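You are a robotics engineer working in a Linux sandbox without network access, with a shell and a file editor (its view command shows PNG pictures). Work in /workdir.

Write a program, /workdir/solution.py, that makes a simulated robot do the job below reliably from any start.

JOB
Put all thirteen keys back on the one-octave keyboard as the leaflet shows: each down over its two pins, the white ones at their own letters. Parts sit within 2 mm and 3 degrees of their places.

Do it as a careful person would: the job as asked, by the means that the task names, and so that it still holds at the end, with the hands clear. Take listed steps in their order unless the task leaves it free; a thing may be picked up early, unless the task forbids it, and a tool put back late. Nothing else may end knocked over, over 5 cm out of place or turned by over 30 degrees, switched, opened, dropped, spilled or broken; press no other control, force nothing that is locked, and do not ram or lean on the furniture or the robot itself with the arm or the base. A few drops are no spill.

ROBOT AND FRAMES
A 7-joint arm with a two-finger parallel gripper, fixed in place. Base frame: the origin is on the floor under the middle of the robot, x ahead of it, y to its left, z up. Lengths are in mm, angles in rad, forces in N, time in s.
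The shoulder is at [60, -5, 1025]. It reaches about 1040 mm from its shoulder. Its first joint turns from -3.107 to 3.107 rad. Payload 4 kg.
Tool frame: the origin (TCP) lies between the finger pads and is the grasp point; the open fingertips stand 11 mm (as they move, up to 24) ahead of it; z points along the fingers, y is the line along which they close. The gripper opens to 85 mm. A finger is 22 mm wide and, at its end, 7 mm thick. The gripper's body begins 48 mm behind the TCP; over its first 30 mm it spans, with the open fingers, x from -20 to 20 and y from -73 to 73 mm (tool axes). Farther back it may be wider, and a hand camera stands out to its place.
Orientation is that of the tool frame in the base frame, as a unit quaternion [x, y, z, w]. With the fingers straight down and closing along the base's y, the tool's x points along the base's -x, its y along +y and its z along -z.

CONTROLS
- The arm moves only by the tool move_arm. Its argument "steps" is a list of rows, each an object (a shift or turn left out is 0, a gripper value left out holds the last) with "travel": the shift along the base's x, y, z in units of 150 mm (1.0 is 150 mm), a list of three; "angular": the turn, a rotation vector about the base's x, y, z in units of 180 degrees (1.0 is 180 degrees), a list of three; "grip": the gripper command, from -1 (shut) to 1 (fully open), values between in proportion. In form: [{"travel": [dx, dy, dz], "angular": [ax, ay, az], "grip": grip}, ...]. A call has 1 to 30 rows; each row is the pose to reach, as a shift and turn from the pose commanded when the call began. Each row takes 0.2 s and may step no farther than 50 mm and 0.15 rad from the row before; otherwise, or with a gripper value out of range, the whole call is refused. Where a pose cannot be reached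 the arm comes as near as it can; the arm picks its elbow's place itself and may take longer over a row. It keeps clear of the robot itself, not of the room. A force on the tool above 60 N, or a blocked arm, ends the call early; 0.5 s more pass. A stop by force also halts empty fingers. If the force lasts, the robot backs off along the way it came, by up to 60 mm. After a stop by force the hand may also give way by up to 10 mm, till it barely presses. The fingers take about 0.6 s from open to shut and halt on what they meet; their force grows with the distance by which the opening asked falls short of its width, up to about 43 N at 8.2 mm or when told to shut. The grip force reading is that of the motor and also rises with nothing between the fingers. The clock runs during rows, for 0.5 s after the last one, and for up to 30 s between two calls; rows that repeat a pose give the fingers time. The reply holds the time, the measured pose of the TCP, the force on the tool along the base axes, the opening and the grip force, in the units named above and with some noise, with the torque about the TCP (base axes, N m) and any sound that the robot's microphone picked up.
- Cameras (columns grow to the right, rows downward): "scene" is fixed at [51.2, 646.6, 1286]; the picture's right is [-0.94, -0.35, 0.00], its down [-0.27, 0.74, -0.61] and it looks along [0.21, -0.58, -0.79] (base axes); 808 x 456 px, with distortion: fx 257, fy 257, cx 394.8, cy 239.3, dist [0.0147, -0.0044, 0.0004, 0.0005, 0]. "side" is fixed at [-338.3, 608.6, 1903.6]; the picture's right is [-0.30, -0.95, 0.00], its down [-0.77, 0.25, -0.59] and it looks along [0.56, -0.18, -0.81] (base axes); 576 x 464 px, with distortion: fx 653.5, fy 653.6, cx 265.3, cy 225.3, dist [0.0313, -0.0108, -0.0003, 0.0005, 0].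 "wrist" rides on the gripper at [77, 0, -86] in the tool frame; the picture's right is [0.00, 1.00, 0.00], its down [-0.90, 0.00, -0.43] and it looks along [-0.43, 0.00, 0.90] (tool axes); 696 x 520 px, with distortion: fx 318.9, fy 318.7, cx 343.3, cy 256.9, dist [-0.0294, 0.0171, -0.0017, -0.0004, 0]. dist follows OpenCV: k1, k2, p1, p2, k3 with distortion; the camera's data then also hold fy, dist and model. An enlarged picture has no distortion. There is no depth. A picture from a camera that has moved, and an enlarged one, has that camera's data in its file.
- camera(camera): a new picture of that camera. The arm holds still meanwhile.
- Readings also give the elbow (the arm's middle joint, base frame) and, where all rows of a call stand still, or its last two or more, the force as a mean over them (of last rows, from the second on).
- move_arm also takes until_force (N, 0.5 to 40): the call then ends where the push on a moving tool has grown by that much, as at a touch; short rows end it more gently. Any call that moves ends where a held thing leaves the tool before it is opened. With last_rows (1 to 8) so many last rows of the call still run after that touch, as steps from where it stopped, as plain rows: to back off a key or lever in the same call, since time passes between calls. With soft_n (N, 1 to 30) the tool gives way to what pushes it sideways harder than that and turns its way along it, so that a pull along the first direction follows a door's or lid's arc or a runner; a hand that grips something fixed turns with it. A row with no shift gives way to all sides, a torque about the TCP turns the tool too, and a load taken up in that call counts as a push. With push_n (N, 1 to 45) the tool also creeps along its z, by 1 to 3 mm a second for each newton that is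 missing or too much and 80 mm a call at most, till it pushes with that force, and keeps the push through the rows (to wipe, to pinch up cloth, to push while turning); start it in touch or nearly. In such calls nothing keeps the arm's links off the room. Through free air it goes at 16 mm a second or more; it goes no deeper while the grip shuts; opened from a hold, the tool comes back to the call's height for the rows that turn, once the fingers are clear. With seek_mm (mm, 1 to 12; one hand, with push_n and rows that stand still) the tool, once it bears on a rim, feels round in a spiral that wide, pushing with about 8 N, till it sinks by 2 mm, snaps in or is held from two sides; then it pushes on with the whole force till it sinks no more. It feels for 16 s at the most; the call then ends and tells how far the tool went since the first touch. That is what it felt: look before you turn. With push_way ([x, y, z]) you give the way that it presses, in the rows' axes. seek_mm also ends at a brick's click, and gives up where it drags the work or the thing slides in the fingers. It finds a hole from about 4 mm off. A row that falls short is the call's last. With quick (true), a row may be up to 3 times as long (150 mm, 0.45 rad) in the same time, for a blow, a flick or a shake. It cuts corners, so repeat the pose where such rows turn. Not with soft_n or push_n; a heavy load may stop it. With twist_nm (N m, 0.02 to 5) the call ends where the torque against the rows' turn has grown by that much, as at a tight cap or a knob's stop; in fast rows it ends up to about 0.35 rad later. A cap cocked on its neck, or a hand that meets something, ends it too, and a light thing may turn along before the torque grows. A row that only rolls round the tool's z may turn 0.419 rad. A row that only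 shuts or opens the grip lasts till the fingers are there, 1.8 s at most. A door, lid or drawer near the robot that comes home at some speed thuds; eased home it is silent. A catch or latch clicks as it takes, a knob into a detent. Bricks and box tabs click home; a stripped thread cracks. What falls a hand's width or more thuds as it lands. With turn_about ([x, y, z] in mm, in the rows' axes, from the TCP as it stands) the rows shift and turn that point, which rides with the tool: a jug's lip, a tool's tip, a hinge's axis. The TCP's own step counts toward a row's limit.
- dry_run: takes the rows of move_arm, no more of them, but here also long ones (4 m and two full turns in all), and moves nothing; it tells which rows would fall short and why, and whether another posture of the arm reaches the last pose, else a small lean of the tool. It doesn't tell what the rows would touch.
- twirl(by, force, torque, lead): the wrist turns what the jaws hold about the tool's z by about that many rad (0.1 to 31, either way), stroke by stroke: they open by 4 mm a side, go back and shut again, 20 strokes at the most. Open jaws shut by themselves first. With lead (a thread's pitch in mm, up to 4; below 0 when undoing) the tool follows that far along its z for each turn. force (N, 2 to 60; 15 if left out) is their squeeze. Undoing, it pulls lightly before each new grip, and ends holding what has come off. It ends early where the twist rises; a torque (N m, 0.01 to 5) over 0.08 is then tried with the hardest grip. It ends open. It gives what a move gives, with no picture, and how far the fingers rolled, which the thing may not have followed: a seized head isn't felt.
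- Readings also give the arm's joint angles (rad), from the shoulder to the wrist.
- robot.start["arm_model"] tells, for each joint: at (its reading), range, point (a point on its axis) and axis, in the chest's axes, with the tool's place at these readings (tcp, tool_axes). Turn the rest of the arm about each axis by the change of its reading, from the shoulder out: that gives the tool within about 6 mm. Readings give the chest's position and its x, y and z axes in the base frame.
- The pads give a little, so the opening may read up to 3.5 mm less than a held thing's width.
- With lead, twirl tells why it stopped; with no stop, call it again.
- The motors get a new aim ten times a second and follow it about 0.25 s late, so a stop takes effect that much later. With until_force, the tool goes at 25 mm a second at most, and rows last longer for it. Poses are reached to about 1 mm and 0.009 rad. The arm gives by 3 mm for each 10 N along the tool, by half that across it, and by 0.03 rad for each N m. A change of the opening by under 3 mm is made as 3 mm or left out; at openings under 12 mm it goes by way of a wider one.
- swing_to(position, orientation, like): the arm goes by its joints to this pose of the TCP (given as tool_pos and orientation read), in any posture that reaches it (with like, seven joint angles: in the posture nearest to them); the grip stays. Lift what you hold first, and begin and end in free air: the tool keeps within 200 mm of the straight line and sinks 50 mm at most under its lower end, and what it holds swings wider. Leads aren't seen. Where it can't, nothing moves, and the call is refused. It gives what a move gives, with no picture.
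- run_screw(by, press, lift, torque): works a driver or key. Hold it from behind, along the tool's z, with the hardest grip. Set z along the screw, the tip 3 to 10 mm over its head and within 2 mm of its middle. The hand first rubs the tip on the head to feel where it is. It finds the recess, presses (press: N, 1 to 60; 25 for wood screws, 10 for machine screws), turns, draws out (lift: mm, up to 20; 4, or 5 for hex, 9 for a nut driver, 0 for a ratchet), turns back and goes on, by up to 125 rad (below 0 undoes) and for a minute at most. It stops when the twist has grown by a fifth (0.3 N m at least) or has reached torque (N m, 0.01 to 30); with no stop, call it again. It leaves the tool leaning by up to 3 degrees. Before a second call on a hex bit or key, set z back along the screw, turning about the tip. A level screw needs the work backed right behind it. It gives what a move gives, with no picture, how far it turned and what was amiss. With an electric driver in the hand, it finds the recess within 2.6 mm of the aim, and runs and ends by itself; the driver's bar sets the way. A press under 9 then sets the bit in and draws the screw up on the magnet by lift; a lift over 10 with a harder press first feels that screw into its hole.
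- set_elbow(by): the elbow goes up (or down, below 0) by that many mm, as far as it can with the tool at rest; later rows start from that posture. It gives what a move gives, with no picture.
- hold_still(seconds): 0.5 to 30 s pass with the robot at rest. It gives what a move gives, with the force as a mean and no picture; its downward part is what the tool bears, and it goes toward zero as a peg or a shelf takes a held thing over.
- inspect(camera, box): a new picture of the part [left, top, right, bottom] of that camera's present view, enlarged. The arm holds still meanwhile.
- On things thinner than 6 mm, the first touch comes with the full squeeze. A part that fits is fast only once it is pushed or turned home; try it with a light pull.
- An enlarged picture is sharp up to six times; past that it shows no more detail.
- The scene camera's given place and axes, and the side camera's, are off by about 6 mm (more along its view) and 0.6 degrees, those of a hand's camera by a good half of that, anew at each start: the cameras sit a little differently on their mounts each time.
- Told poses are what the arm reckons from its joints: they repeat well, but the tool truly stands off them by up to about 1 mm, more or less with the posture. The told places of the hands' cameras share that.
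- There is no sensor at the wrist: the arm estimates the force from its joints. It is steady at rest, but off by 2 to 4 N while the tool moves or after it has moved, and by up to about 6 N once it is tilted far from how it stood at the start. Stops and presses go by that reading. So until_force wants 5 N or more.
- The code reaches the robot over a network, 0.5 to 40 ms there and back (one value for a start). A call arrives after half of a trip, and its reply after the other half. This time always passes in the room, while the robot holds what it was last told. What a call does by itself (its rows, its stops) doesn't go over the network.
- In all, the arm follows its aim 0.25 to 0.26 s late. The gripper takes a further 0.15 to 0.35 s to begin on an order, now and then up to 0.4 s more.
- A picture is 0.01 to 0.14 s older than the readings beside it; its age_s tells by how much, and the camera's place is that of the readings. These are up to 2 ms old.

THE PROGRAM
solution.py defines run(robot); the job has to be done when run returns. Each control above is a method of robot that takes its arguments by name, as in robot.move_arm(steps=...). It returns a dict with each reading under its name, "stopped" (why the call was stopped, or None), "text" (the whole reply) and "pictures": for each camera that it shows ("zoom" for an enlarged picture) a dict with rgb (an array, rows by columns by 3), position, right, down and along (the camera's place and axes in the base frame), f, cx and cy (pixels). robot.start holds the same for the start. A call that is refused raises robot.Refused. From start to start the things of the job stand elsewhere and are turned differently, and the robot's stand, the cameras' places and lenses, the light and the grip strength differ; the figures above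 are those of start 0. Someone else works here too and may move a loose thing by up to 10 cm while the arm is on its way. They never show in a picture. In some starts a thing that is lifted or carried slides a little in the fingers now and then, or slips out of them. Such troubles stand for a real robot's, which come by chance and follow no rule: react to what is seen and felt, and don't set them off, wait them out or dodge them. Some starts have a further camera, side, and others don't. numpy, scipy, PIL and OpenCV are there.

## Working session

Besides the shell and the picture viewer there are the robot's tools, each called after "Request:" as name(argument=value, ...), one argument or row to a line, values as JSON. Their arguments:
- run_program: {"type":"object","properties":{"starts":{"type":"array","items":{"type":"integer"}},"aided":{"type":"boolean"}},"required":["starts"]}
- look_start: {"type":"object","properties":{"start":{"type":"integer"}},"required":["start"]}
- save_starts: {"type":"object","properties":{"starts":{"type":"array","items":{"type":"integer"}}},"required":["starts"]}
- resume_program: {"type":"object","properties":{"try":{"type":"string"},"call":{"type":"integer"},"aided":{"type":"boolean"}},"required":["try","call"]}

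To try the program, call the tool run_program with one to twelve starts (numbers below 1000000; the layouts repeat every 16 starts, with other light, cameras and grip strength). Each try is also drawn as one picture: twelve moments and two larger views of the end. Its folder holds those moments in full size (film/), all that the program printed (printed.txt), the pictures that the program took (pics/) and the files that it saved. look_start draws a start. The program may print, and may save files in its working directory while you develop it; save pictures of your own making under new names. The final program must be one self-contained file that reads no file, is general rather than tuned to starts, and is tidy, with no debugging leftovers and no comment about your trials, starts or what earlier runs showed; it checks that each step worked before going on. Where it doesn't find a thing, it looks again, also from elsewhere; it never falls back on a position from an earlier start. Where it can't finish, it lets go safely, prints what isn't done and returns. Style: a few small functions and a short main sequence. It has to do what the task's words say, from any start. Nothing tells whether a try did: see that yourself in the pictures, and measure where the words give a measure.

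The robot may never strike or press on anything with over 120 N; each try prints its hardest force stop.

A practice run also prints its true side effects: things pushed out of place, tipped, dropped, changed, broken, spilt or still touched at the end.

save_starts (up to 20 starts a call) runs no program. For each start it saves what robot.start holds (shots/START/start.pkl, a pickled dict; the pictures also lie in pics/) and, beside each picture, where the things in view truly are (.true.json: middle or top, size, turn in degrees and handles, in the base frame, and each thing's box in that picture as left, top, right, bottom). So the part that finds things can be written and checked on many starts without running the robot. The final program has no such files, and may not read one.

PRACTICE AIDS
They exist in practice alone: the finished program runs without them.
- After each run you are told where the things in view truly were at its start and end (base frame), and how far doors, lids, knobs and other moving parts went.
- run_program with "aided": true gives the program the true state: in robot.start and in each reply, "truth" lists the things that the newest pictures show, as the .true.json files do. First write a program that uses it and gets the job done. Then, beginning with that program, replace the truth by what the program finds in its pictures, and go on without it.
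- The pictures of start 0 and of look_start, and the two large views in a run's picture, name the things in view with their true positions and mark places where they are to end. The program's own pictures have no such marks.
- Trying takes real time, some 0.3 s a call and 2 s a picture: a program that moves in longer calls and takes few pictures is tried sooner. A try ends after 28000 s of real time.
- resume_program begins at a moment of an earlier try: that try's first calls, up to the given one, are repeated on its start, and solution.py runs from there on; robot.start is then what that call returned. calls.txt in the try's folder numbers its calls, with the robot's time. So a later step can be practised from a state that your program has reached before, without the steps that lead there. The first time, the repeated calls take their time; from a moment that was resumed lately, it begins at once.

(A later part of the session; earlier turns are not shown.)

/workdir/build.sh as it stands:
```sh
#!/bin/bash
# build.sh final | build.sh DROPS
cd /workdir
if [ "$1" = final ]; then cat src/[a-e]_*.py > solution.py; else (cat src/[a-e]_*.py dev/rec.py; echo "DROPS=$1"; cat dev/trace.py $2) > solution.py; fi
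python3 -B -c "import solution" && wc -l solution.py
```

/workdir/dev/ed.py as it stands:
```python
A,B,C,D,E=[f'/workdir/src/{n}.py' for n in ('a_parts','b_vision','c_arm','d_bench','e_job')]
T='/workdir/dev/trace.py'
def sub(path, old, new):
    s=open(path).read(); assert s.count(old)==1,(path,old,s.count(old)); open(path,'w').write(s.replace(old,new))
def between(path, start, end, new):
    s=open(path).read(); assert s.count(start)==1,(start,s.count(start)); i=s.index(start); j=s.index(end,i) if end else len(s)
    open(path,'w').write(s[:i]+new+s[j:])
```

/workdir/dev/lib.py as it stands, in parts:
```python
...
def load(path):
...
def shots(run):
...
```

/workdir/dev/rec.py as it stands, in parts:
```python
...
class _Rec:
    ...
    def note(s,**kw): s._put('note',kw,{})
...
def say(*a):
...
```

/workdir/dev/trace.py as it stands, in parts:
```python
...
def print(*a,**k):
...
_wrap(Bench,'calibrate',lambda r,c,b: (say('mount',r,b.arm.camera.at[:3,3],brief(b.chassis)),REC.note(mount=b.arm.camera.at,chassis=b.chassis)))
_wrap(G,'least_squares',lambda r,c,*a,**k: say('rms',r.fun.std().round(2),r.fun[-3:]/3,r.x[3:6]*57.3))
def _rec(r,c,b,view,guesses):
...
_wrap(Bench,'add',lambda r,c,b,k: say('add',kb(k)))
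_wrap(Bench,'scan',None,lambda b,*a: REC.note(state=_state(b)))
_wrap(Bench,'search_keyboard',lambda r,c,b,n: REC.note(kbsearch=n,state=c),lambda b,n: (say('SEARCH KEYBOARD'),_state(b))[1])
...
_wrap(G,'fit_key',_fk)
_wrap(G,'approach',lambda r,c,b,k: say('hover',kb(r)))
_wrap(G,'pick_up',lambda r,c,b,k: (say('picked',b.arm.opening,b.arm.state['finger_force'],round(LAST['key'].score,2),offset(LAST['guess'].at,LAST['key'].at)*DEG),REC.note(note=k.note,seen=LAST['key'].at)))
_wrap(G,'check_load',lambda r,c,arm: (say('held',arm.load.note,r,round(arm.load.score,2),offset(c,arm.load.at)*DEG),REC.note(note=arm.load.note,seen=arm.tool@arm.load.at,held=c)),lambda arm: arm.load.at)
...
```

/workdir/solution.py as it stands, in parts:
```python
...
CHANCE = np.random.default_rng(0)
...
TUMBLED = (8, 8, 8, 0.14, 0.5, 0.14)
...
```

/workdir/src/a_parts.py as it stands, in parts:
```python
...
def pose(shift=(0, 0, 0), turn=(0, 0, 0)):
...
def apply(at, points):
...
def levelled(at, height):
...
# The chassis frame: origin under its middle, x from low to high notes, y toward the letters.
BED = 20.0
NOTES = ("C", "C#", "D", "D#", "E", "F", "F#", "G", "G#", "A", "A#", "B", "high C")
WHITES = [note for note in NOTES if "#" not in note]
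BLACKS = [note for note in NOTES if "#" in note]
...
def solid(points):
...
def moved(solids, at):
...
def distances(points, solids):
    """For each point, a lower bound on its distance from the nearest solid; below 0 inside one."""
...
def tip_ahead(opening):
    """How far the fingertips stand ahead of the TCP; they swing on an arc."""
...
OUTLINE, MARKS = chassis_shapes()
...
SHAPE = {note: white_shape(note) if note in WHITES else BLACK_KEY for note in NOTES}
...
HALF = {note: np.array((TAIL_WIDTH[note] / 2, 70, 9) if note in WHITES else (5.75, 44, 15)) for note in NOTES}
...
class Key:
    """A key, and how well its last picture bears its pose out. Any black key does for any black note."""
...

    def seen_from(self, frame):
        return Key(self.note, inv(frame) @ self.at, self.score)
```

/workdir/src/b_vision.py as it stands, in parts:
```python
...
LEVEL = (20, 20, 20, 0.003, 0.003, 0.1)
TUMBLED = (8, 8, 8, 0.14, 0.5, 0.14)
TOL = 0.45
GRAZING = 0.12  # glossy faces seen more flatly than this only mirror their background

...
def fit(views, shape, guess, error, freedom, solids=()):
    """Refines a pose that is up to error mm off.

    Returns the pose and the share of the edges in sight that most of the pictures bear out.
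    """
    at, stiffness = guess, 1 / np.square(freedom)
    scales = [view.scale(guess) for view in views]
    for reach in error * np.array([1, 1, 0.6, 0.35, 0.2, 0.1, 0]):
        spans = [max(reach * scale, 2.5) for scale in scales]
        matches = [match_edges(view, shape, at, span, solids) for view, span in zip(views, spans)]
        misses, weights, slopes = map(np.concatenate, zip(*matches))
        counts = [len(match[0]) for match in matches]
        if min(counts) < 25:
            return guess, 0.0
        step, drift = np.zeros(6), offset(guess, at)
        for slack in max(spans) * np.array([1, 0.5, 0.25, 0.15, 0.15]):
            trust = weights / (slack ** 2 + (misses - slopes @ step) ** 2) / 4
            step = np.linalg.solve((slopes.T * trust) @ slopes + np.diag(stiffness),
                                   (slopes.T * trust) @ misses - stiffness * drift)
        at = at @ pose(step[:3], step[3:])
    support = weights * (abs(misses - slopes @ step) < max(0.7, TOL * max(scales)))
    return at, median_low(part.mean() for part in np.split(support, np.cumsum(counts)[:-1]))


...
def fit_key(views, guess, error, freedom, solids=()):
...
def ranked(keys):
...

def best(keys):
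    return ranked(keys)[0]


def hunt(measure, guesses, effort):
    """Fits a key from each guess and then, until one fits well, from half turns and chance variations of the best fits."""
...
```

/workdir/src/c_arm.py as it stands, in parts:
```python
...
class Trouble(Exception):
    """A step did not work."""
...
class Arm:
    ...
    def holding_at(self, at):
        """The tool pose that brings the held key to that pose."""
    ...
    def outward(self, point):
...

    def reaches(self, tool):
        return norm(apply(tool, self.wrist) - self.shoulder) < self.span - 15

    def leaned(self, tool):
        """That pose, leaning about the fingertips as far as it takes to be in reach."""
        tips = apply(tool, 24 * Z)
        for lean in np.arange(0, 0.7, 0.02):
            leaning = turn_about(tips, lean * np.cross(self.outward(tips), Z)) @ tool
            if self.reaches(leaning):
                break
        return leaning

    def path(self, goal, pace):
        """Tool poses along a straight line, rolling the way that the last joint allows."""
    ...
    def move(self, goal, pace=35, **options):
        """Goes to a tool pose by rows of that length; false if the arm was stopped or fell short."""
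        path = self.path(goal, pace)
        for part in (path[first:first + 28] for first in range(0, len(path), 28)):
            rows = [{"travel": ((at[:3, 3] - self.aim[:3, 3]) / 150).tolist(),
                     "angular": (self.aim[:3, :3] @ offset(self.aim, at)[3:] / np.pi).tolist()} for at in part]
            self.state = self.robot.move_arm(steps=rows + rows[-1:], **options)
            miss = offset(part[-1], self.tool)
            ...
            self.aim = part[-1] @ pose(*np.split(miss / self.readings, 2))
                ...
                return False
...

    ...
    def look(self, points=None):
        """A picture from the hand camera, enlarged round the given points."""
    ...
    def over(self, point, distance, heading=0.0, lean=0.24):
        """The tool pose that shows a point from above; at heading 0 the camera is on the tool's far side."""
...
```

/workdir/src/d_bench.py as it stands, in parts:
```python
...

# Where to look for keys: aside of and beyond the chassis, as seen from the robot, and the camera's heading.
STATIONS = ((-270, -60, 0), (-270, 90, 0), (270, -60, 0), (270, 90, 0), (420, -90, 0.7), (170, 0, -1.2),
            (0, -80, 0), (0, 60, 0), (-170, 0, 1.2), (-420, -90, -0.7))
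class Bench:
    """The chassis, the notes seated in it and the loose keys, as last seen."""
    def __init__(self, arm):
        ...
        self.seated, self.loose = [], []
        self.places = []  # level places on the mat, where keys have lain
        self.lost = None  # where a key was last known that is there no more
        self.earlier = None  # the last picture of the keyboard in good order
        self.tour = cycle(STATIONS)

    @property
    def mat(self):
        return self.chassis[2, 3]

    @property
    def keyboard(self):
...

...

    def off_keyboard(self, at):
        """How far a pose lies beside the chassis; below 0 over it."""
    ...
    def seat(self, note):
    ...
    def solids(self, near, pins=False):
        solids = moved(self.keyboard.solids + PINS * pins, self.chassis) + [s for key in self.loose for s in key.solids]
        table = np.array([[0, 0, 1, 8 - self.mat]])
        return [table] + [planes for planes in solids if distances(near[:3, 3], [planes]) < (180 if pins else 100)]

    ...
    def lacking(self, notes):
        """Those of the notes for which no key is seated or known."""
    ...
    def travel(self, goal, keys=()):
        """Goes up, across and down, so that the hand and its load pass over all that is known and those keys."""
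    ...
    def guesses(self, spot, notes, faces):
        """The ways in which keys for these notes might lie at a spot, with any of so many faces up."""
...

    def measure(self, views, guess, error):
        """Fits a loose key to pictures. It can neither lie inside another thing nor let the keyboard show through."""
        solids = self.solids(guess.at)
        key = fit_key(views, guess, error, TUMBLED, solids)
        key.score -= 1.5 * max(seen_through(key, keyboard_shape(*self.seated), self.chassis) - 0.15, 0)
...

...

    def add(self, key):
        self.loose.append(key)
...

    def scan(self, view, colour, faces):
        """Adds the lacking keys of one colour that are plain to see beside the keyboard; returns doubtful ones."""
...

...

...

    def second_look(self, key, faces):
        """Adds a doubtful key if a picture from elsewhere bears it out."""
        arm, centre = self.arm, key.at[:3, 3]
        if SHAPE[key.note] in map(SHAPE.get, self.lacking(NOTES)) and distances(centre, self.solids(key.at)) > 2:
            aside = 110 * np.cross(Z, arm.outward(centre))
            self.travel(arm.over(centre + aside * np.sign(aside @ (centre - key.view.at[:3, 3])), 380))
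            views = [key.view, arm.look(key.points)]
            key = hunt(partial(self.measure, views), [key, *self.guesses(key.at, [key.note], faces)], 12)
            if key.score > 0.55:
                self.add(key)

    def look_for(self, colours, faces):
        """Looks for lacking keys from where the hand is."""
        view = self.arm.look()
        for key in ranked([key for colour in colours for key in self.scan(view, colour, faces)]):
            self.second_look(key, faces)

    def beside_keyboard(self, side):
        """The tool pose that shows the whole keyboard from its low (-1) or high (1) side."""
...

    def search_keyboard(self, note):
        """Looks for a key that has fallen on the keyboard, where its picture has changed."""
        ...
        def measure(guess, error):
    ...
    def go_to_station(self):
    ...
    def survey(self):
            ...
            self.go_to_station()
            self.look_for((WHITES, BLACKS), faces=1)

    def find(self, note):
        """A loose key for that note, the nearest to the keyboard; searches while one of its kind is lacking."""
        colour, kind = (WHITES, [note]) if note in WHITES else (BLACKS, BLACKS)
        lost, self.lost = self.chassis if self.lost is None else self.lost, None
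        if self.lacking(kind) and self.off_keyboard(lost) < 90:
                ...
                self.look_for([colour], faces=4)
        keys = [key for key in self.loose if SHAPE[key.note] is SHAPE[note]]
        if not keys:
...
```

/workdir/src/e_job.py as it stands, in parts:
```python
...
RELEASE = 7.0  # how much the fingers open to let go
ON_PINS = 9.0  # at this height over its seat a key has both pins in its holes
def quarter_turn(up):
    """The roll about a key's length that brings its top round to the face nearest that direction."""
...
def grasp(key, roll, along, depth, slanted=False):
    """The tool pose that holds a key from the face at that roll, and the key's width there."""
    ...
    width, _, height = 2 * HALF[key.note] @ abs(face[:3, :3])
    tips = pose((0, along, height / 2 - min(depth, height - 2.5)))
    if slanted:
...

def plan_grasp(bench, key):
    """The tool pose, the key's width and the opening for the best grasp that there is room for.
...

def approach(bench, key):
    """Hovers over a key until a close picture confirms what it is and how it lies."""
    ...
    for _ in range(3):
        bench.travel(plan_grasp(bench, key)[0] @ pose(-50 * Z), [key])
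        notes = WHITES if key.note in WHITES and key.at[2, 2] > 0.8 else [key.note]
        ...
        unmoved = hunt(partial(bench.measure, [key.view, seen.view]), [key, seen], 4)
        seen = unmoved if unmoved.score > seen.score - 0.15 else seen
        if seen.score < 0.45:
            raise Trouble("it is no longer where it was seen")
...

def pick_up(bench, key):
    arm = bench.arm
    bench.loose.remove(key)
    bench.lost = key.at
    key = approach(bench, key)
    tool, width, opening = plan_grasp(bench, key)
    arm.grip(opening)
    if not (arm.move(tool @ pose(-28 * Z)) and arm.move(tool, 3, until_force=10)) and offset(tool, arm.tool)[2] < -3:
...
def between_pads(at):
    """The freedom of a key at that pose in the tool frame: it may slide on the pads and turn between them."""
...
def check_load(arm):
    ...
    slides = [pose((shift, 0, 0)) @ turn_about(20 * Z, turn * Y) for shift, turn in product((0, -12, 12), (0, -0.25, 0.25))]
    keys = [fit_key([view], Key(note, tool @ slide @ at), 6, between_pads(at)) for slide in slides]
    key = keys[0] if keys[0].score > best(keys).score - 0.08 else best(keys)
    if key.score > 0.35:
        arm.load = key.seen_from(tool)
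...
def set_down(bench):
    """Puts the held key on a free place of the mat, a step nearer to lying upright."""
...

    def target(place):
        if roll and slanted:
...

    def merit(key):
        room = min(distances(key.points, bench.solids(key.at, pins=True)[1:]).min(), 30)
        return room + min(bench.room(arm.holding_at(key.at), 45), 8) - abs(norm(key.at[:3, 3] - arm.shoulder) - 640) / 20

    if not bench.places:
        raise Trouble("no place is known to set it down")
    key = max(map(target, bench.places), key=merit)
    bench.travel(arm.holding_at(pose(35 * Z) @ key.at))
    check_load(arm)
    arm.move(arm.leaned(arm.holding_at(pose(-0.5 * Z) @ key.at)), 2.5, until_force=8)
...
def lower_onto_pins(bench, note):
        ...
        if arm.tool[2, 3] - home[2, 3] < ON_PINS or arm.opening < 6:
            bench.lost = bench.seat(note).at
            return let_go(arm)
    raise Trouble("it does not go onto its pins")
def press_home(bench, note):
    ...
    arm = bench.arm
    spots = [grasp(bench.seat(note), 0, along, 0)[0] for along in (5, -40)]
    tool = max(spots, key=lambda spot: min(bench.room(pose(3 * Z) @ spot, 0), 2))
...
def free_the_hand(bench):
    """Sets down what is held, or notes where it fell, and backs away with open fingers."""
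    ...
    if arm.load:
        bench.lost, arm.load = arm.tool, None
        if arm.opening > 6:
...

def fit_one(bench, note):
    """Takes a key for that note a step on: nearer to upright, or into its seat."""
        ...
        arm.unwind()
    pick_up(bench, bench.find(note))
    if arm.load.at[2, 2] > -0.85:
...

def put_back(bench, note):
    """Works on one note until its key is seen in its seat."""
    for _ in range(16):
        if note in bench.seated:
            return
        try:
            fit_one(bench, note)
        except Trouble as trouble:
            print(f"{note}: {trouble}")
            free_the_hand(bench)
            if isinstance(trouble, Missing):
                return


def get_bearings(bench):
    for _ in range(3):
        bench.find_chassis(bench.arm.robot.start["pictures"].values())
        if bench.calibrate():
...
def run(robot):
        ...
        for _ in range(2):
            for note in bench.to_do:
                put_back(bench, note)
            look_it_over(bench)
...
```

```bash
cd /workdir; cat > /tmp/e.py <<'EOF'
exec(open('/workdir/dev/ed.py').read())
sub(B,'TOL * max(scales)','0.45 * max(scales)'); sub(B,'TOL = 0.45\n','')
sub(B,'TUMBLED = (','FLAT = (8, 8, 0.15, 0.001, 0.001, 0.1)\nTUMBLED = (')
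sub(B,'''def best(keys):
    return ranked(keys)[0]
''','''def best(keys, margin=0.0):
    """The first of the keys that fits as well as any, give or take the margin."""
    keys = list(keys)
    return next(key for key in keys if key.score >= ranked(keys)[0].score - margin)
''')
# arm
between(C,'    def reaches','    def leaned','''    def stretch(self, tool):
        return norm(apply(tool, self.wrist) - self.shoulder) / self.span

    def reaches(self, tool):
        return self.stretch(tool) < 0.98

    def at_ease(self, tool):
        """Whether the arm works well at that pose: a slanting tool has to point outward, at a middling stretch."""
        if tool[2, 2] < -0.9:
            return self.reaches(tool)
        return tool[:3, 2] @ self.outward(tool[:3, 3]) > -0.1 and 0.43 < self.stretch(tool) < 0.85

''')
sub(C,'''        path = self.path(goal, pace)
        for part in (path[first:first + 28] for first in range(0, len(path), 28)):
''','''        for _ in range(0, len(self.path(goal, pace)), 26):
            part = self.path(goal, pace)[:29]
''')
# bench
sub(D,'''        self.places = []  # level places on the mat, where keys have lain
        self.lost = None  # where a key was last known that is there no more
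''','''        self.footprints = []  # points of the things that have lain on the mat
        self.lost = None  # a key that has gone astray, as last known
''')
sub(D,'''    def measure(self, views, guess, error):''','''    def measure(self, views, guess, error, freedom=TUMBLED):''')
sub(D,'fit_key(views, guess, error, TUMBLED, solids)','fit_key(views, guess, error, freedom, solids)')
between(D,'    def add(self','    def scan','''    def laid_flat(self, view, guess):
        """The best fit to the picture of a key that lies flat on the mat or on the table."""
        heights = self.mat + HALF[guess.note][2] - np.array([0, MAT_THICKNESS])
        return best(self.measure([view], Key(guess.note, levelled(guess.at, height)), 4, FLAT) for height in heights)

    def add(self, key):
        self.loose.append(key)
        if abs(key.at[2, 1]) < 0.035 and abs(key.at[2, 3] - HALF[key.note][2] - self.mat) < 3:
            self.footprints.extend(key.points)

    def places(self, note, attitude):
        """Many chance ways for a key in that attitude to rest on the mat, clear of other things."""
        points = np.array([*apply(self.chassis, OUTLINE.edges["at"]), *self.footprints])
        area = [solid([*(points - 200 * Z), *(points + 200 * Z)])]
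        spots = CHANCE.uniform(points.min(axis=0), points.max(axis=0), (5000, 3))
        spots[:, 2] = self.mat + 10
        things = [*moved(MARKS.solids, self.chassis), *(planes for key in self.loose for planes in key.solids)]
        room = np.minimum(distances(spots, things), -distances(spots, area)).clip(max=20)
        spots[:, 2] = self.mat - Key(note, attitude).points[:, 2].min()
        return [Key(note, pose(spot, CHANCE.uniform(-np.pi, np.pi) * Z) @ attitude) for spot in spots[room.argsort()[-400:]]]

''')
between(D,'    def second_look','    def beside_keyboard','''    def second_look(self, key, faces):
        """Fits a doubtful key anew, together with a picture from elsewhere."""
        arm, centre = self.arm, key.at[:3, 3]
        aside = 110 * np.cross(Z, arm.outward(centre))
        self.travel(arm.over(centre + aside * np.sign(aside @ (centre - key.view.at[:3, 3])), 380))
        views = [key.view, arm.look(key.points)]
        return hunt(partial(self.measure, views), [key, *self.guesses(key.at, [key.note], faces)], 12)

    def look_for(self, colour):
        """Looks for lacking keys from where the hand is, however they lie; returns those that stay doubtful."""
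        doubtful = []
        for key in ranked(self.scan(self.arm.look(), colour, faces=4)):
            if SHAPE[key.note] in map(SHAPE.get, self.lacking(colour)) and distances(key.at[:3, 3], self.solids(key.at)) > 2:
                key = self.second_look(key, faces=4)
                (self.add if key.score > 0.65 else doubtful.append)(key)
        return doubtful

''')
sub(D,'def second_look(self, key, faces):','def second_look(self, key):')
sub(D,'[key.note], faces)], 12)','[key.note], 4)], 12)')
sub(D,'self.second_look(key, faces=4)','self.second_look(key)')
sub(D,'''            self.look_for((WHITES, BLACKS), faces=1)
''','''            view = self.arm.look()
            for colour in (WHITES, BLACKS):
                self.scan(view, colour, faces=1)
''')
between(D,'        lost, self.lost =','        keys = [key for key in self.loose if SHAPE','''        lost, self.lost, doubtful = self.lost, None, []
        if self.lacking(kind) and (not lost or self.off_keyboard(lost.at) < 90):
            self.search_keyboard(note)
        if self.lacking(kind) and lost:
            self.travel(self.arm.over(levelled(lost.at, self.mat)[:3, 3], 340), [lost])
            doubtful += [lost, *self.look_for(colour)]
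        for _ in STATIONS:
            if self.lacking(kind):
                self.go_to_station()
                doubtful += self.look_for(colour)
        doubtful = [key for key in doubtful if SHAPE[key.note] is SHAPE[note] and key.score > 0.4]
        if self.lacking([note]) and doubtful:
            self.add(best(doubtful))
''')
sub(A,'BED = 20.0\n','BED = 20.0\n')
sub(D,'# Where to look for keys','MAT_THICKNESS = 6.0\n# Where to look for keys')
sub(D,'8 - self.mat]])','MAT_THICKNESS + 2 - self.mat]])')
# job
between(E,'def plan_grasp','def approach','''def slanted_grasp(key):
    """A key that is not upright is taken at a slant and stood on its head, and then taken at a slant from its top."""
    return grasp(key, 0 if key.stands else quarter_turn(key.at[2, :3]), 0, 20, slanted=True)


def plan_grasp(bench, key, attempt):
    """The tool pose, the key's width and the opening for a grasp that there is room for, here and at the seat."""
    arm, roll = bench.arm, quarter_turn(key.at[2, :3])
    depths = (11, 6.5, 5) if key.note in WHITES else (15, 8, 5)
    alongs = np.roll((0, 8, -8, 16, -20, HALF[key.note][1] / 2), -attempt)
    grasps = [] if key.stands else [grasp(key, roll, along, depth) for depth, along in product(depths, alongs)]
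    slanted, width = slanted_grasp(key)
    if key.stands or roll and arm.at_ease(slanted) and abs(slanted[2, 1]) < 0.15 and key.at[2, 3] < bench.mat + 18:
        grasps.insert(0, (slanted, width))

    def room(plan):
        tool, width, opening = plan
        at_seat = pose((ON_PINS - 1) * Z) @ bench.seat(key.note).at @ inv(key.at) @ tool
        crowded = key.note in WHITES and key.at[2, 2] > 0.8
        return min(bench.room(tool, opening), bench.room(at_seat, width + RELEASE) if crowded else 1, 1)

    plans = [(arm.leaned(tool), width, width + gap) for (tool, width), gap in product(grasps, (14, 6)) if tool[2, 2] < -0.5]
    if not plans:
        raise Trouble("it cannot be taken from above")
    return max(plans, key=room)


''')
sub(E,'tips = pose((0, along, height','tips = pose((0, along + 16 * (key.note in WHITES), height')
sub(E,'for along in (5, -40)]','for along in (-8, -56)]')
sub(A,'''    def seen_from''','''    @property
    def stands(self):
        return abs(self.at[2, 1]) > 0.85

    def seen_from''')
sub(E,'def approach(bench, key):','def approach(bench, key, attempt):')
sub(E,'plan_grasp(bench, key)[0] @','plan_grasp(bench, key, attempt)[0] @')
sub(E,'''        seen = unmoved if unmoved.score > seen.score - 0.15 else seen
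''','''        flat = best(bench.laid_flat(seen.view, guess) for guess in (key, seen))
        seen = best([flat, unmoved, seen], margin=0.12)
''')
sub(E,'''def pick_up(bench, key):
    arm = bench.arm
    bench.loose.remove(key)
    bench.lost = key.at
    key = approach(bench, key)
    tool, width, opening = plan_grasp(bench, key)
''','''def pick_up(bench, key, attempt):
    arm = bench.arm
    bench.loose.remove(key)
    bench.lost = Key(key.note, key.at)
    bench.lost = key = approach(bench, key, attempt)
    tool, width, opening = plan_grasp(bench, key, attempt)
''')
sub(E,'''    keys = [fit_key([view], Key(note, tool @ slide @ at), 6, between_pads(at)) for slide in slides]
    key = keys[0] if keys[0].score > best(keys).score - 0.08 else best(keys)
''','''    key = best([fit_key([view], Key(note, tool @ slide @ at), 6, between_pads(at)) for slide in slides], margin=0.08)
''')
between(E,'    def target(place):','    bench.travel(arm.holding_at(pose(35 * Z) @ key.at))','''    def merit(key):
        tools = [arm.holding_at(key.at), slanted_grasp(key)[0]][:2 if roll else 1]
        if not all(map(arm.at_ease, tools)):
            return -100
        room = distances(key.points, bench.solids(key.at, pins=True)[1:]).min()
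        return min(room, 25, *(bench.room(pose(10 * Z) @ tool, 45) for tool in tools)) + min(room, 40) / 10

    key = max(bench.places(note, pose(turn=np.pi / 2 * X if roll and slanted else -roll * Y)), key=merit)
''')
sub(E,'bench.lost = bench.seat(note).at\n','bench.lost = bench.seat(note)\n')
sub(E,'bench.lost, arm.load = arm.tool, None','bench.lost, arm.load = Key(arm.load.note, arm.tool @ arm.load.at), None')
sub(E,'def fit_one(bench, note):','def fit_one(bench, note, attempt):')
sub(E,'bench.find(note))','bench.find(note), attempt)')
between(E,'def put_back','def get_bearings','''def put_back(bench, note):
    """Works on one note until its key is seen in its seat."""
    setbacks = 0
    for _ in range(16):
        if note in bench.seated:
            return
        try:
            fit_one(bench, note, attempt=setbacks // 2)
        except Trouble as trouble:
            print(f"{note}: {trouble}")
            setbacks += 1
            free_the_hand(bench)
            if isinstance(trouble, Missing):
                return


''')
sub(E,'''            for note in bench.to_do:
''','''            for note in 2 * WHITES + BLACKS:
''')
sub(T,"lambda r,c,b,k: say('hover'","lambda r,c,b,k,a: say('hover'")
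sub(T,"lambda r,c,b,k: (say('picked'","lambda r,c,b,k,a: (say('picked'")
sub(T,"lambda b,*a: REC.note(state","lambda b,*a,**k: REC.note(state")
sub(T,"r.fun[-3:]/3,","")
EOF
python3 /tmp/e.py; ./build.sh 0; grep -n "places\|\.lost" src/*.py
```

```text
1291 solution.py
src/d_bench.py:18:        self.lost = None  # a key that has gone astray, as last known
src/d_bench.py:176:    def places(self, note, attitude):
src/d_bench.py:270:        lost, self.lost, doubtful = self.lost, None, []
src/e_job.py:75:    bench.lost = Key(key.note, key.at)
src/e_job.py:76:    bench.lost = key = approach(bench, key, attempt)
src/e_job.py:128:    key = max(bench.places(note, pose(turn=np.pi / 2 * X if roll and slanted else -roll * Y)), key=merit)
src/e_job.py:156:            bench.lost = bench.seat(note)
src/e_job.py:207:        bench.lost, arm.load = Key(arm.load.note, arm.tool @ arm.load.at), None
src/e_job.py:227:    bench.earlier, bench.lost = view_keyboard(bench, note), None
```

```bash
cd /workdir/dev; cat > t_plan.py <<'EOF'
from lib import *
class R: start=pickle.load(open('../shots/4003/start.pkl','rb'))
S=shots('014_start4003'); s=[s for s in S if 'state' in s and len(s['state']['loose'])>=12][0]
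b=Bench(Arm(R)); b.chassis=s['state']['chassis']
s2=[s for s in S if 'state' in s and len(s['state']['loose'])>=12][-1]
for n,a in s2['state']['loose']: b.add(Key(n,a))
keys=list(b.loose)
for n in WHITES[1:]:
    k=[k for k in keys if k.note==n][0]; b.loose=[o for o in keys if o is not k]
    for seated in (WHITES[:WHITES.index(n)],[w for w in WHITES if w!=n]):
        b.seated=seated; t0=time.time(); tool,w,o=plan_grasp(b,k,0)
        print(n,apply(inv(k.at)@tool,tip_ahead(w)*Z),w,o,round(time.time()-t0,2),end=' | ')
    print()
b.seated=[]
for note in ('D','C#'):
  k=[k for k in keys if k.note==note][0]; b.loose=[o for o in keys if o is not k]
  for roll,sl in ((np.pi/2,0),(np.pi/2,1),(np.pi,1),(0,1)):
    kk=Key(note,k.at@pose(turn=-roll*Y)); tool=grasp(kk,roll,0,20 if sl else 11,sl)[0]; arm=b.arm; arm.load=kk.seen_from(tool)
    class Stop(Exception): pass
    def travel(goal): 
        at=goal@arm.load.at; key=Key(note,pose(-35*Z)@at); print(note,round(roll,1),sl,key.at[:3,3],'z',goal[:3,2],'stretch',round(arm.stretch(goal),2),round(arm.stretch(slanted_grasp(key)[0]),2),'room',distances(key.points,b.solids(key.at,True)[1:]).min().round(),b.room(pose(-25*Z)@goal,45).round(),round(time.time()-t0,1)); raise Stop
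    b.travel=travel; t0=time.time()
    try: set_down(b)
    except Stop: pass
EOF
python3 t_plan.py
```

```text
D [ 0. 16. -2.] 13.3 27.3 0.12 | D [ 0. 16. -2.] 13.3 27.3 0.13 | Traceback (most recent call last):
  File "/workdir/dev/t_plan.py", line 9, in <module>
    k=[k for k in keys if k.note==n][0]; b.loose=[o for o in keys if o is not k]
      ~~~~~~~~~~~~~~~~~~~~~~~~~~~~~~^^^
IndexError: list index out of range
```

```bash
cd /workdir/dev; sed -i 's/^for n in WHITES\[1:\]:/for n in [w for w in WHITES if w in [k.note for k in keys]]:/' t_plan.py; python3 t_plan.py
```

```text
C [ 0. 16. -2.] 13.3 27.3 0.12 | C [ 0. 16. -2.] 13.3 27.3 0.14 | 
D [ 0. 16. -2.] 13.3 27.3 0.12 | D [ 0. 16. -2.] 13.3 27.3 0.16 | 
F [ 0.  16.   2.5] 12.15 26.15 0.11 | F [ 0.  16.   2.5] 12.15 26.15 0.11 | 
G [-0. 16. -2.] 12.15 26.15 0.13 | G [-0. 16. -2.] 12.15 26.15 0.14 | 
A [-0. 16. -2.] 12.15 26.15 0.12 | A [-0. 16. -2.] 12.15 26.15 0.12 | 
B [ 0. 16. -2.] 12.15 26.15 0.12 | B [ 0.  16.   2.5] 12.15 26.15 0.12 | 
high C [ 0.  16.   2.5] 22.3 36.3 0.14 | high C [ 0.  16.   2.5] 22.3 36.3 0.14 | 
D 1.6 0 [303.31 291.94 756.99] z [-0.  0. -1.] stretch 0.53 0.54 room 28.0 17.0 0.5
D 1.6 1 [197.36 493.19 815.69] z [-0.45  0.55 -0.71] stretch 0.58 0.48 room 27.0 67.0 0.2
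D 3.1 1 [301.79 297.14 815.69] z [ 0.53 -0.47 -0.71] stretch 0.64 0.6 room 33.0 59.0 0.1
D 0 1 [337.67 260.39 754.69] z [-0.35  0.61 -0.71] stretch 0.54 0.55 room 17.0 18.0 0.4
C# 1.6 0 [590.49 310.37 751.39] z [-0.  0. -1.] stretch 0.84 0.53 room 42.0 21.0 0.6
C# 1.6 1 [579.71 302.2  789.69] z [ 0.34  0.62 -0.71] stretch 0.56 0.7 room 42.0 29.0 0.2
C# 3.1 1 [353.69 248.88 789.69] z [-0.47  0.53 -0.71] stretch 0.62 0.61 room 34.0 24.0 0.1
C# 0 1 [562.95 294.99 760.69] z [ 0.18  0.68 -0.71] stretch 0.6 0.6 room 23.0 20.0 0.4
```

Request:
run_program(
  starts=[5000,5017,5034,5051,5068,5085],
)

```text
start 5000: the program ran to its end; ended at 410 s after 361 calls; force stops 0; side effects: none; picture: runs/016_start5000/film.png
truly, at the start (base frame, mm): keyboard chassis middle [458.0, 341.0, 764.0], turned -45.0 degrees; white key middle [556.0, 126.0, 755.0], turned -45.0 degrees; white key middle [243.0, 438.0, 755.0], turned -45.0 degrees; white key middle [630.0, 52.0, 755.0], turned -45.0 degrees; white key middle [139.0, 540.0, 754.0], turned -159.0 degrees; white key middle [280.0, 401.0, 755.0], turned -45.0 degrees; white key middle [593.0, 89.0, 755.0], turned -45.0 degrees; white key middle [207.0, 475.0, 755.0], turned -45.0 degrees; white key middle [519.0, 162.0, 755.0], turned -45.0 degrees; black key middle [259.0, 622.0, 761.0], turned 30.0 degrees; black key middle [342.0, 550.0, 761.0], turned -45.0 degrees; black key middle [385.0, 507.0, 761.0], turned -45.0 degrees; black key middle [603.0, 269.0, 761.0], turned -36.0 degrees; black key middle [666.0, 208.0, 761.0], turned 79.0 degrees; work mat middle [446.0, 328.0, 743.0], turned -45.0 degrees; leaflet middle [656.0, 553.0, 873.0], turned -52.0 degrees
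truly, at the end (base frame, mm): keyboard chassis middle [458.0, 341.0, 764.0], turned -45.0 degrees; white key middle [387.0, 386.0, 775.0], turned -45.0 degrees; white key middle [404.0, 370.0, 775.0], turned -45.0 degrees; white key middle [421.0, 353.0, 775.0], turned -45.0 degrees; white key middle [437.0, 337.0, 775.0], turned -45.0 degrees; white key middle [454.0, 319.0, 775.0], turned -45.0 degrees; white key middle [471.0, 303.0, 775.0], turned -45.0 degrees; white key middle [487.0, 286.0, 775.0], turned -45.0 degrees; white key middle [504.0, 270.0, 775.0], turned -45.0 degrees; black key middle [500.0, 311.0, 781.0], turned -45.0 degrees; black key middle [462.0, 349.0, 781.0], turned -45.0 degrees; black key middle [432.0, 378.0, 781.0], turned -45.0 degrees; black key middle [413.0, 398.0, 781.0], turned -45.0 degrees; black key middle [481.0, 330.0, 781.0], turned -45.0 degrees; work mat middle [446.0, 328.0, 743.0], turned -45.0 degrees; leaflet middle [656.0, 553.0, 873.0], turned -52.0 degrees
All thirteen keys are in their seats.

start 5017: the program ran to its end; ended at 431 s after 364 calls; force stops 0; side effects: none; picture: runs/016_start5017/film.png
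truly, at the start (base frame, mm): keyboard chassis middle [482.0, 414.0, 764.0], turned -142.0 degrees; white key middle [593.0, 238.0, 755.0], turned -45.0 degrees; white key middle [280.0, 550.0, 755.0], turned -45.0 degrees; white key middle [666.0, 164.0, 755.0], turned -45.0 degrees; white key middle [206.0, 624.0, 755.0], turned -45.0 degrees; white key middle [317.0, 513.0, 755.0], turned -45.0 degrees; white key middle [629.0, 201.0, 755.0], turned -45.0 degrees; white key middle [243.0, 587.0, 755.0], turned -45.0 degrees; white key middle [556.0, 274.0, 755.0], turned -45.0 degrees; black key middle [289.0, 739.0, 761.0], turned -86.0 degrees; black key middle [379.0, 662.0, 761.0], turned -45.0 degrees; black key middle [421.0, 619.0, 761.0], turned -45.0 degrees; black key middle [672.0, 368.0, 761.0], turned -45.0 degrees; black key middle [718.0, 322.0, 761.0], turned -45.0 degrees; work mat middle [482.0, 440.0, 743.0], turned -45.0 degrees
truly, at the end (base frame, mm): keyboard chassis middle [482.0, 414.0, 764.0], turned -142.0 degrees; white key middle [536.0, 479.0, 775.0], turned -142.0 degrees; white key middle [517.0, 465.0, 775.0], turned -142.0 degrees; white key middle [498.0, 450.0, 775.0], turned -142.0 degrees; white key middle [480.0, 435.0, 775.0], turned -142.0 degrees; white key middle [461.0, 421.0, 775.0], turned -142.0 degrees; white key middle [443.0, 406.0, 775.0], turned -142.0 degrees; white key middle [424.0, 392.0, 775.0], turned -142.0 degrees; white key middle [406.0, 377.0, 775.0], turned -142.0 degrees; black key middle [447.0, 377.0, 781.0], turned -142.0 degrees; black key middle [468.0, 393.0, 781.0], turned -142.0 degrees; black key middle [522.0, 435.0, 781.0], turned -142.0 degrees; black key middle [544.0, 452.0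, 781.0], turned -142.0 degrees; black key middle [489.0, 410.0, 781.0], turned -142.0 degrees; work mat middle [482.0, 440.0, 743.0], turned -45.0 degrees; leaflet middle [656.0, 672.0, 873.0], turned -45.0 degrees
All thirteen keys are in their seats.

start 5034: the program ran to its end; ended at 718 s after 498 calls; force stops 0; side effects: none; picture: runs/016_start5034/film.png
truly, at the start (base frame, mm): keyboard chassis middle [530.0, 417.0, 764.0], turned -45.0 degrees; white key middle [628.0, 202.0, 755.0], turned -45.0 degrees; white key middle [315.0, 515.0, 755.0], turned -45.0 degrees; white key middle [739.0, 107.0, 755.0], turned -162.0 degrees; white key middle [242.0, 588.0, 755.0], turned -45.0 degrees; white key middle [352.0, 478.0, 755.0], turned -45.0 degrees; white key middle [665.0, 165.0, 755.0], turned -45.0 degrees; white key middle [279.0, 552.0, 755.0], turned -45.0 degrees; white key middle [591.0, 239.0, 755.0], turned -45.0 degrees; black key middle [372.0, 669.0, 761.0], turned -45.0 degrees; black key middle [414.0, 626.0, 761.0], turned -45.0 degrees; black key middle [457.0, 584.0, 761.0], turned -45.0 degrees; black key middle [708.0, 333.0, 761.0], turned -45.0 degrees; black key middle [754.0, 287.0, 761.0], turned -45.0 degrees
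truly, at the end (base frame, mm): keyboard chassis middle [530.0, 417.0, 764.0], turned -45.0 degrees; white key middle [460.0, 463.0, 775.0], turned -45.0 degrees; white key middle [476.0, 446.0, 775.0], turned -45.0 degrees; white key middle [493.0, 430.0, 775.0], turned -45.0 degrees; white key middle [510.0, 413.0, 775.0], turned -45.0 degrees; white key middle [525.0, 396.0, 775.0], turned -45.0 degrees; white key middle [542.0, 380.0, 775.0], turned -45.0 degrees; white key middle [559.0, 363.0, 775.0], turned -45.0 degrees; white key middle [576.0, 347.0, 775.0], turned -45.0 degrees; black key middle [572.0, 388.0, 781.0], turned -45.0 degrees; black key middle [534.0, 425.0, 781.0], turned -45.0 degrees; black key middle [485.0, 474.0, 781.0], turned -45.0 degrees; black key middle [505.0, 454.0, 781.0], turned -45.0 degrees; black key middle [552.0, 406.0, 781.0], turned -45.0 degrees; work mat middle [518.0, 405.0, 743.0], turned -45.0 degrees; leaflet middle [726.0, 636.0, 873.0], turned -47.0 degrees
A#: it slipped out of the fingers
A#: the fingers met something on the way down
A#: the fingers met something on the way down
A#: the fingers met something on the way down
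A#: it is no longer where it was seen
A#: the fingers met something on the way down
A#: the fingers met something on the way down
A#: the fingers met something on the way down
A#: it is no longer where it was seen
All thirteen keys are in their seats.

start 5051: the program ran to its end; ended at 42 s after 16 calls; force stops 0; side effects: none; picture: runs/016_start5051/film.png
truly, at the start (base frame, mm): keyboard chassis middle [390.0, 350.0, 764.0], turned 20.0 degrees; white key middle [522.0, 167.0, 755.0], turned -45.0 degrees; white key middle [209.0, 479.0, 755.0], turned -45.0 degrees; white key middle [595.0, 20.0, 754.0], turned -128.0 degrees; white key middle [136.0, 553.0, 755.0], turned -45.0 degrees; white key middle [246.0, 443.0, 755.0], turned -45.0 degrees; white key middle [559.0, 130.0, 755.0], turned -45.0 degrees; white key middle [173.0, 516.0, 755.0], turned -45.0 degrees; white key middle [485.0, 204.0, 755.0], turned -45.0 degrees; black key middle [234.0, 647.0, 761.0], turned -21.0 degrees; black key middle [308.0, 591.0, 761.0], turned -45.0 degrees; black key middle [351.0, 549.0, 761.0], turned -45.0 degrees; black key middle [602.0, 298.0, 761.0], turned -45.0 degrees; black key middle [648.0, 252.0, 761.0], turned -45.0 degrees
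truly, at the end (base frame, mm): keyboard chassis middle [390.0, 350.0, 764.0], turned 20.0 degrees; white key middle [522.0, 167.0, 755.0], turned -45.0 degrees; white key middle [209.0, 479.0, 755.0], turned -45.0 degrees; white key middle [595.0, 20.0, 754.0], turned -128.0 degrees; white key middle [136.0, 553.0, 755.0], turned -45.0 degrees; white key middle [246.0, 443.0, 755.0], turned -45.0 degrees; white key middle [559.0, 130.0, 755.0], turned -45.0 degrees; white key middle [173.0, 516.0, 755.0], turned -45.0 degrees; white key middle [485.0, 204.0, 755.0], turned -45.0 degrees; black key middle [234.0, 647.0, 761.0], turned -21.0 degrees; black key middle [308.0, 591.0, 761.0], turned -45.0 degrees; black key middle [351.0, 549.0, 761.0], turned -45.0 degrees; black key middle [602.0, 298.0, 761.0], turned -45.0 degrees; black key middle [648.0, 252.0, 761.0], turned -45.0 degrees
Stopped: the arm was held up on its way
Not done: C, D, E, F, G, A, B, high C, C#, D#, F#, G#, A#

start 5068: the program ran to its end; ended at 416 s after 357 calls; force stops 0; side effects: none; picture: runs/016_start5068/film.png
truly, at the start (base frame, mm): keyboard chassis middle [519.0, 416.0, 764.0], turned -45.0 degrees; white key middle [617.0, 201.0, 755.0], turned -45.0 degrees; white key middle [304.0, 512.0, 755.0], turned -45.0 degrees; white key middle [691.0, 128.0, 755.0], turned -45.0 degrees; white key middle [202.0, 600.0, 755.0], turned 133.0 degrees; white key middle [341.0, 476.0, 755.0], turned -45.0 degrees; white key middle [654.0, 164.0, 755.0], turned -45.0 degrees; white key middle [267.0, 549.0, 755.0], turned -45.0 degrees; white key middle [580.0, 238.0, 755.0], turned -45.0 degrees; black key middle [360.0, 667.0, 761.0], turned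 -45.0 degrees; black key middle [402.0, 624.0, 761.0], turned -45.0 degrees; black key middle [445.0, 582.0, 761.0], turned -45.0 degrees; black key middle [697.0, 332.0, 761.0], turned -45.0 degrees; black key middle [743.0, 286.0, 761.0], turned -45.0 degrees; work mat middle [506.0, 403.0, 743.0], turned -45.0 degrees
truly, at the end (base frame, mm): keyboard chassis middle [519.0, 416.0, 764.0], turned -45.0 degrees; white key middle [447.0, 461.0, 775.0], turned -45.0 degrees; white key middle [464.0, 444.0, 775.0], turned -45.0 degrees; white key middle [481.0, 428.0, 775.0], turned -45.0 degrees; white key middle [498.0, 411.0, 775.0], turned -45.0 degrees; white key middle [514.0, 395.0, 775.0], turned -45.0 degrees; white key middle [531.0, 378.0, 775.0], turned -45.0 degrees; white key middle [548.0, 361.0, 775.0], turned -45.0 degrees; white key middle [565.0, 345.0, 775.0], turned -45.0 degrees; black key middle [560.0, 386.0, 781.0], turned -45.0 degrees; black key middle [522.0, 423.0, 781.0], turned -45.0 degrees; black key middle [473.0, 472.0, 781.0], turned -45.0 degrees; black key middle [493.0, 453.0, 781.0], turned -45.0 degrees; black key middle [541.0, 405.0, 781.0], turned -45.0 degrees; work mat middle [506.0, 403.0, 743.0], turned -45.0 degrees; leaflet middle [695.0, 642.0, 873.0], turned -40.0 degrees
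All thirteen keys are in their seats.

start 5085: the program ran to its end; ended at 419 s after 359 calls; force stops 0; side effects: none; picture: runs/016_start5085/film.png
truly, at the start (base frame, mm): keyboard chassis middle [378.0, 346.0, 764.0], turned -45.0 degrees; white key middle [477.0, 131.0, 755.0], turned -45.0 degrees; white key middle [163.0, 443.0, 755.0], turned -45.0 degrees; white key middle [564.0, 4.0, 754.0], turned -138.0 degrees; white key middle [89.0, 516.0, 755.0], turned -45.0 degrees; white key middle [200.0, 406.0, 755.0], turned -45.0 degrees; white key middle [514.0, 95.0, 755.0], turned -45.0 degrees; white key middle [126.0, 479.0, 755.0], turned -45.0 degrees; white key middle [440.0, 168.0, 755.0], turned -45.0 degrees; black key middle [219.0, 597.0, 761.0], turned -45.0 degrees; black key middle [262.0, 555.0, 761.0], turned -45.0 degrees; black key middle [304.0, 513.0, 761.0], turned -45.0 degrees; black key middle [556.0, 262.0, 761.0], turned -45.0 degrees; black key middle [602.0, 217.0, 761.0], turned -45.0 degrees
truly, at the end (base frame, mm): keyboard chassis middle [378.0, 346.0, 764.0], turned -45.0 degrees; white key middle [307.0, 391.0, 775.0], turned -45.0 degrees; white key middle [324.0, 375.0, 775.0], turned -45.0 degrees; white key middle [340.0, 358.0, 775.0], turned -45.0 degrees; white key middle [357.0, 342.0, 775.0], turned -45.0 degrees; white key middle [373.0, 325.0, 775.0], turned -45.0 degrees; white key middle [390.0, 308.0, 775.0], turned -45.0 degrees; white key middle [408.0, 292.0, 775.0], turned -45.0 degrees; white key middle [424.0, 275.0, 775.0], turned -45.0 degrees; black key middle [420.0, 316.0, 781.0], turned -45.0 degrees; black key middle [382.0, 354.0, 781.0], turned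 -45.0 degrees; black key middle [333.0, 403.0, 781.0], turned -45.0 degrees; black key middle [352.0, 383.0, 781.0], turned -45.0 degrees; black key middle [401.0, 335.0, 781.0], turned -45.0 degrees; work mat middle [366.0, 333.0, 743.0], turned -45.0 degrees; leaflet middle [614.0, 505.0, 873.0], turned -44.0 degrees
All thirteen keys are in their seats.
```

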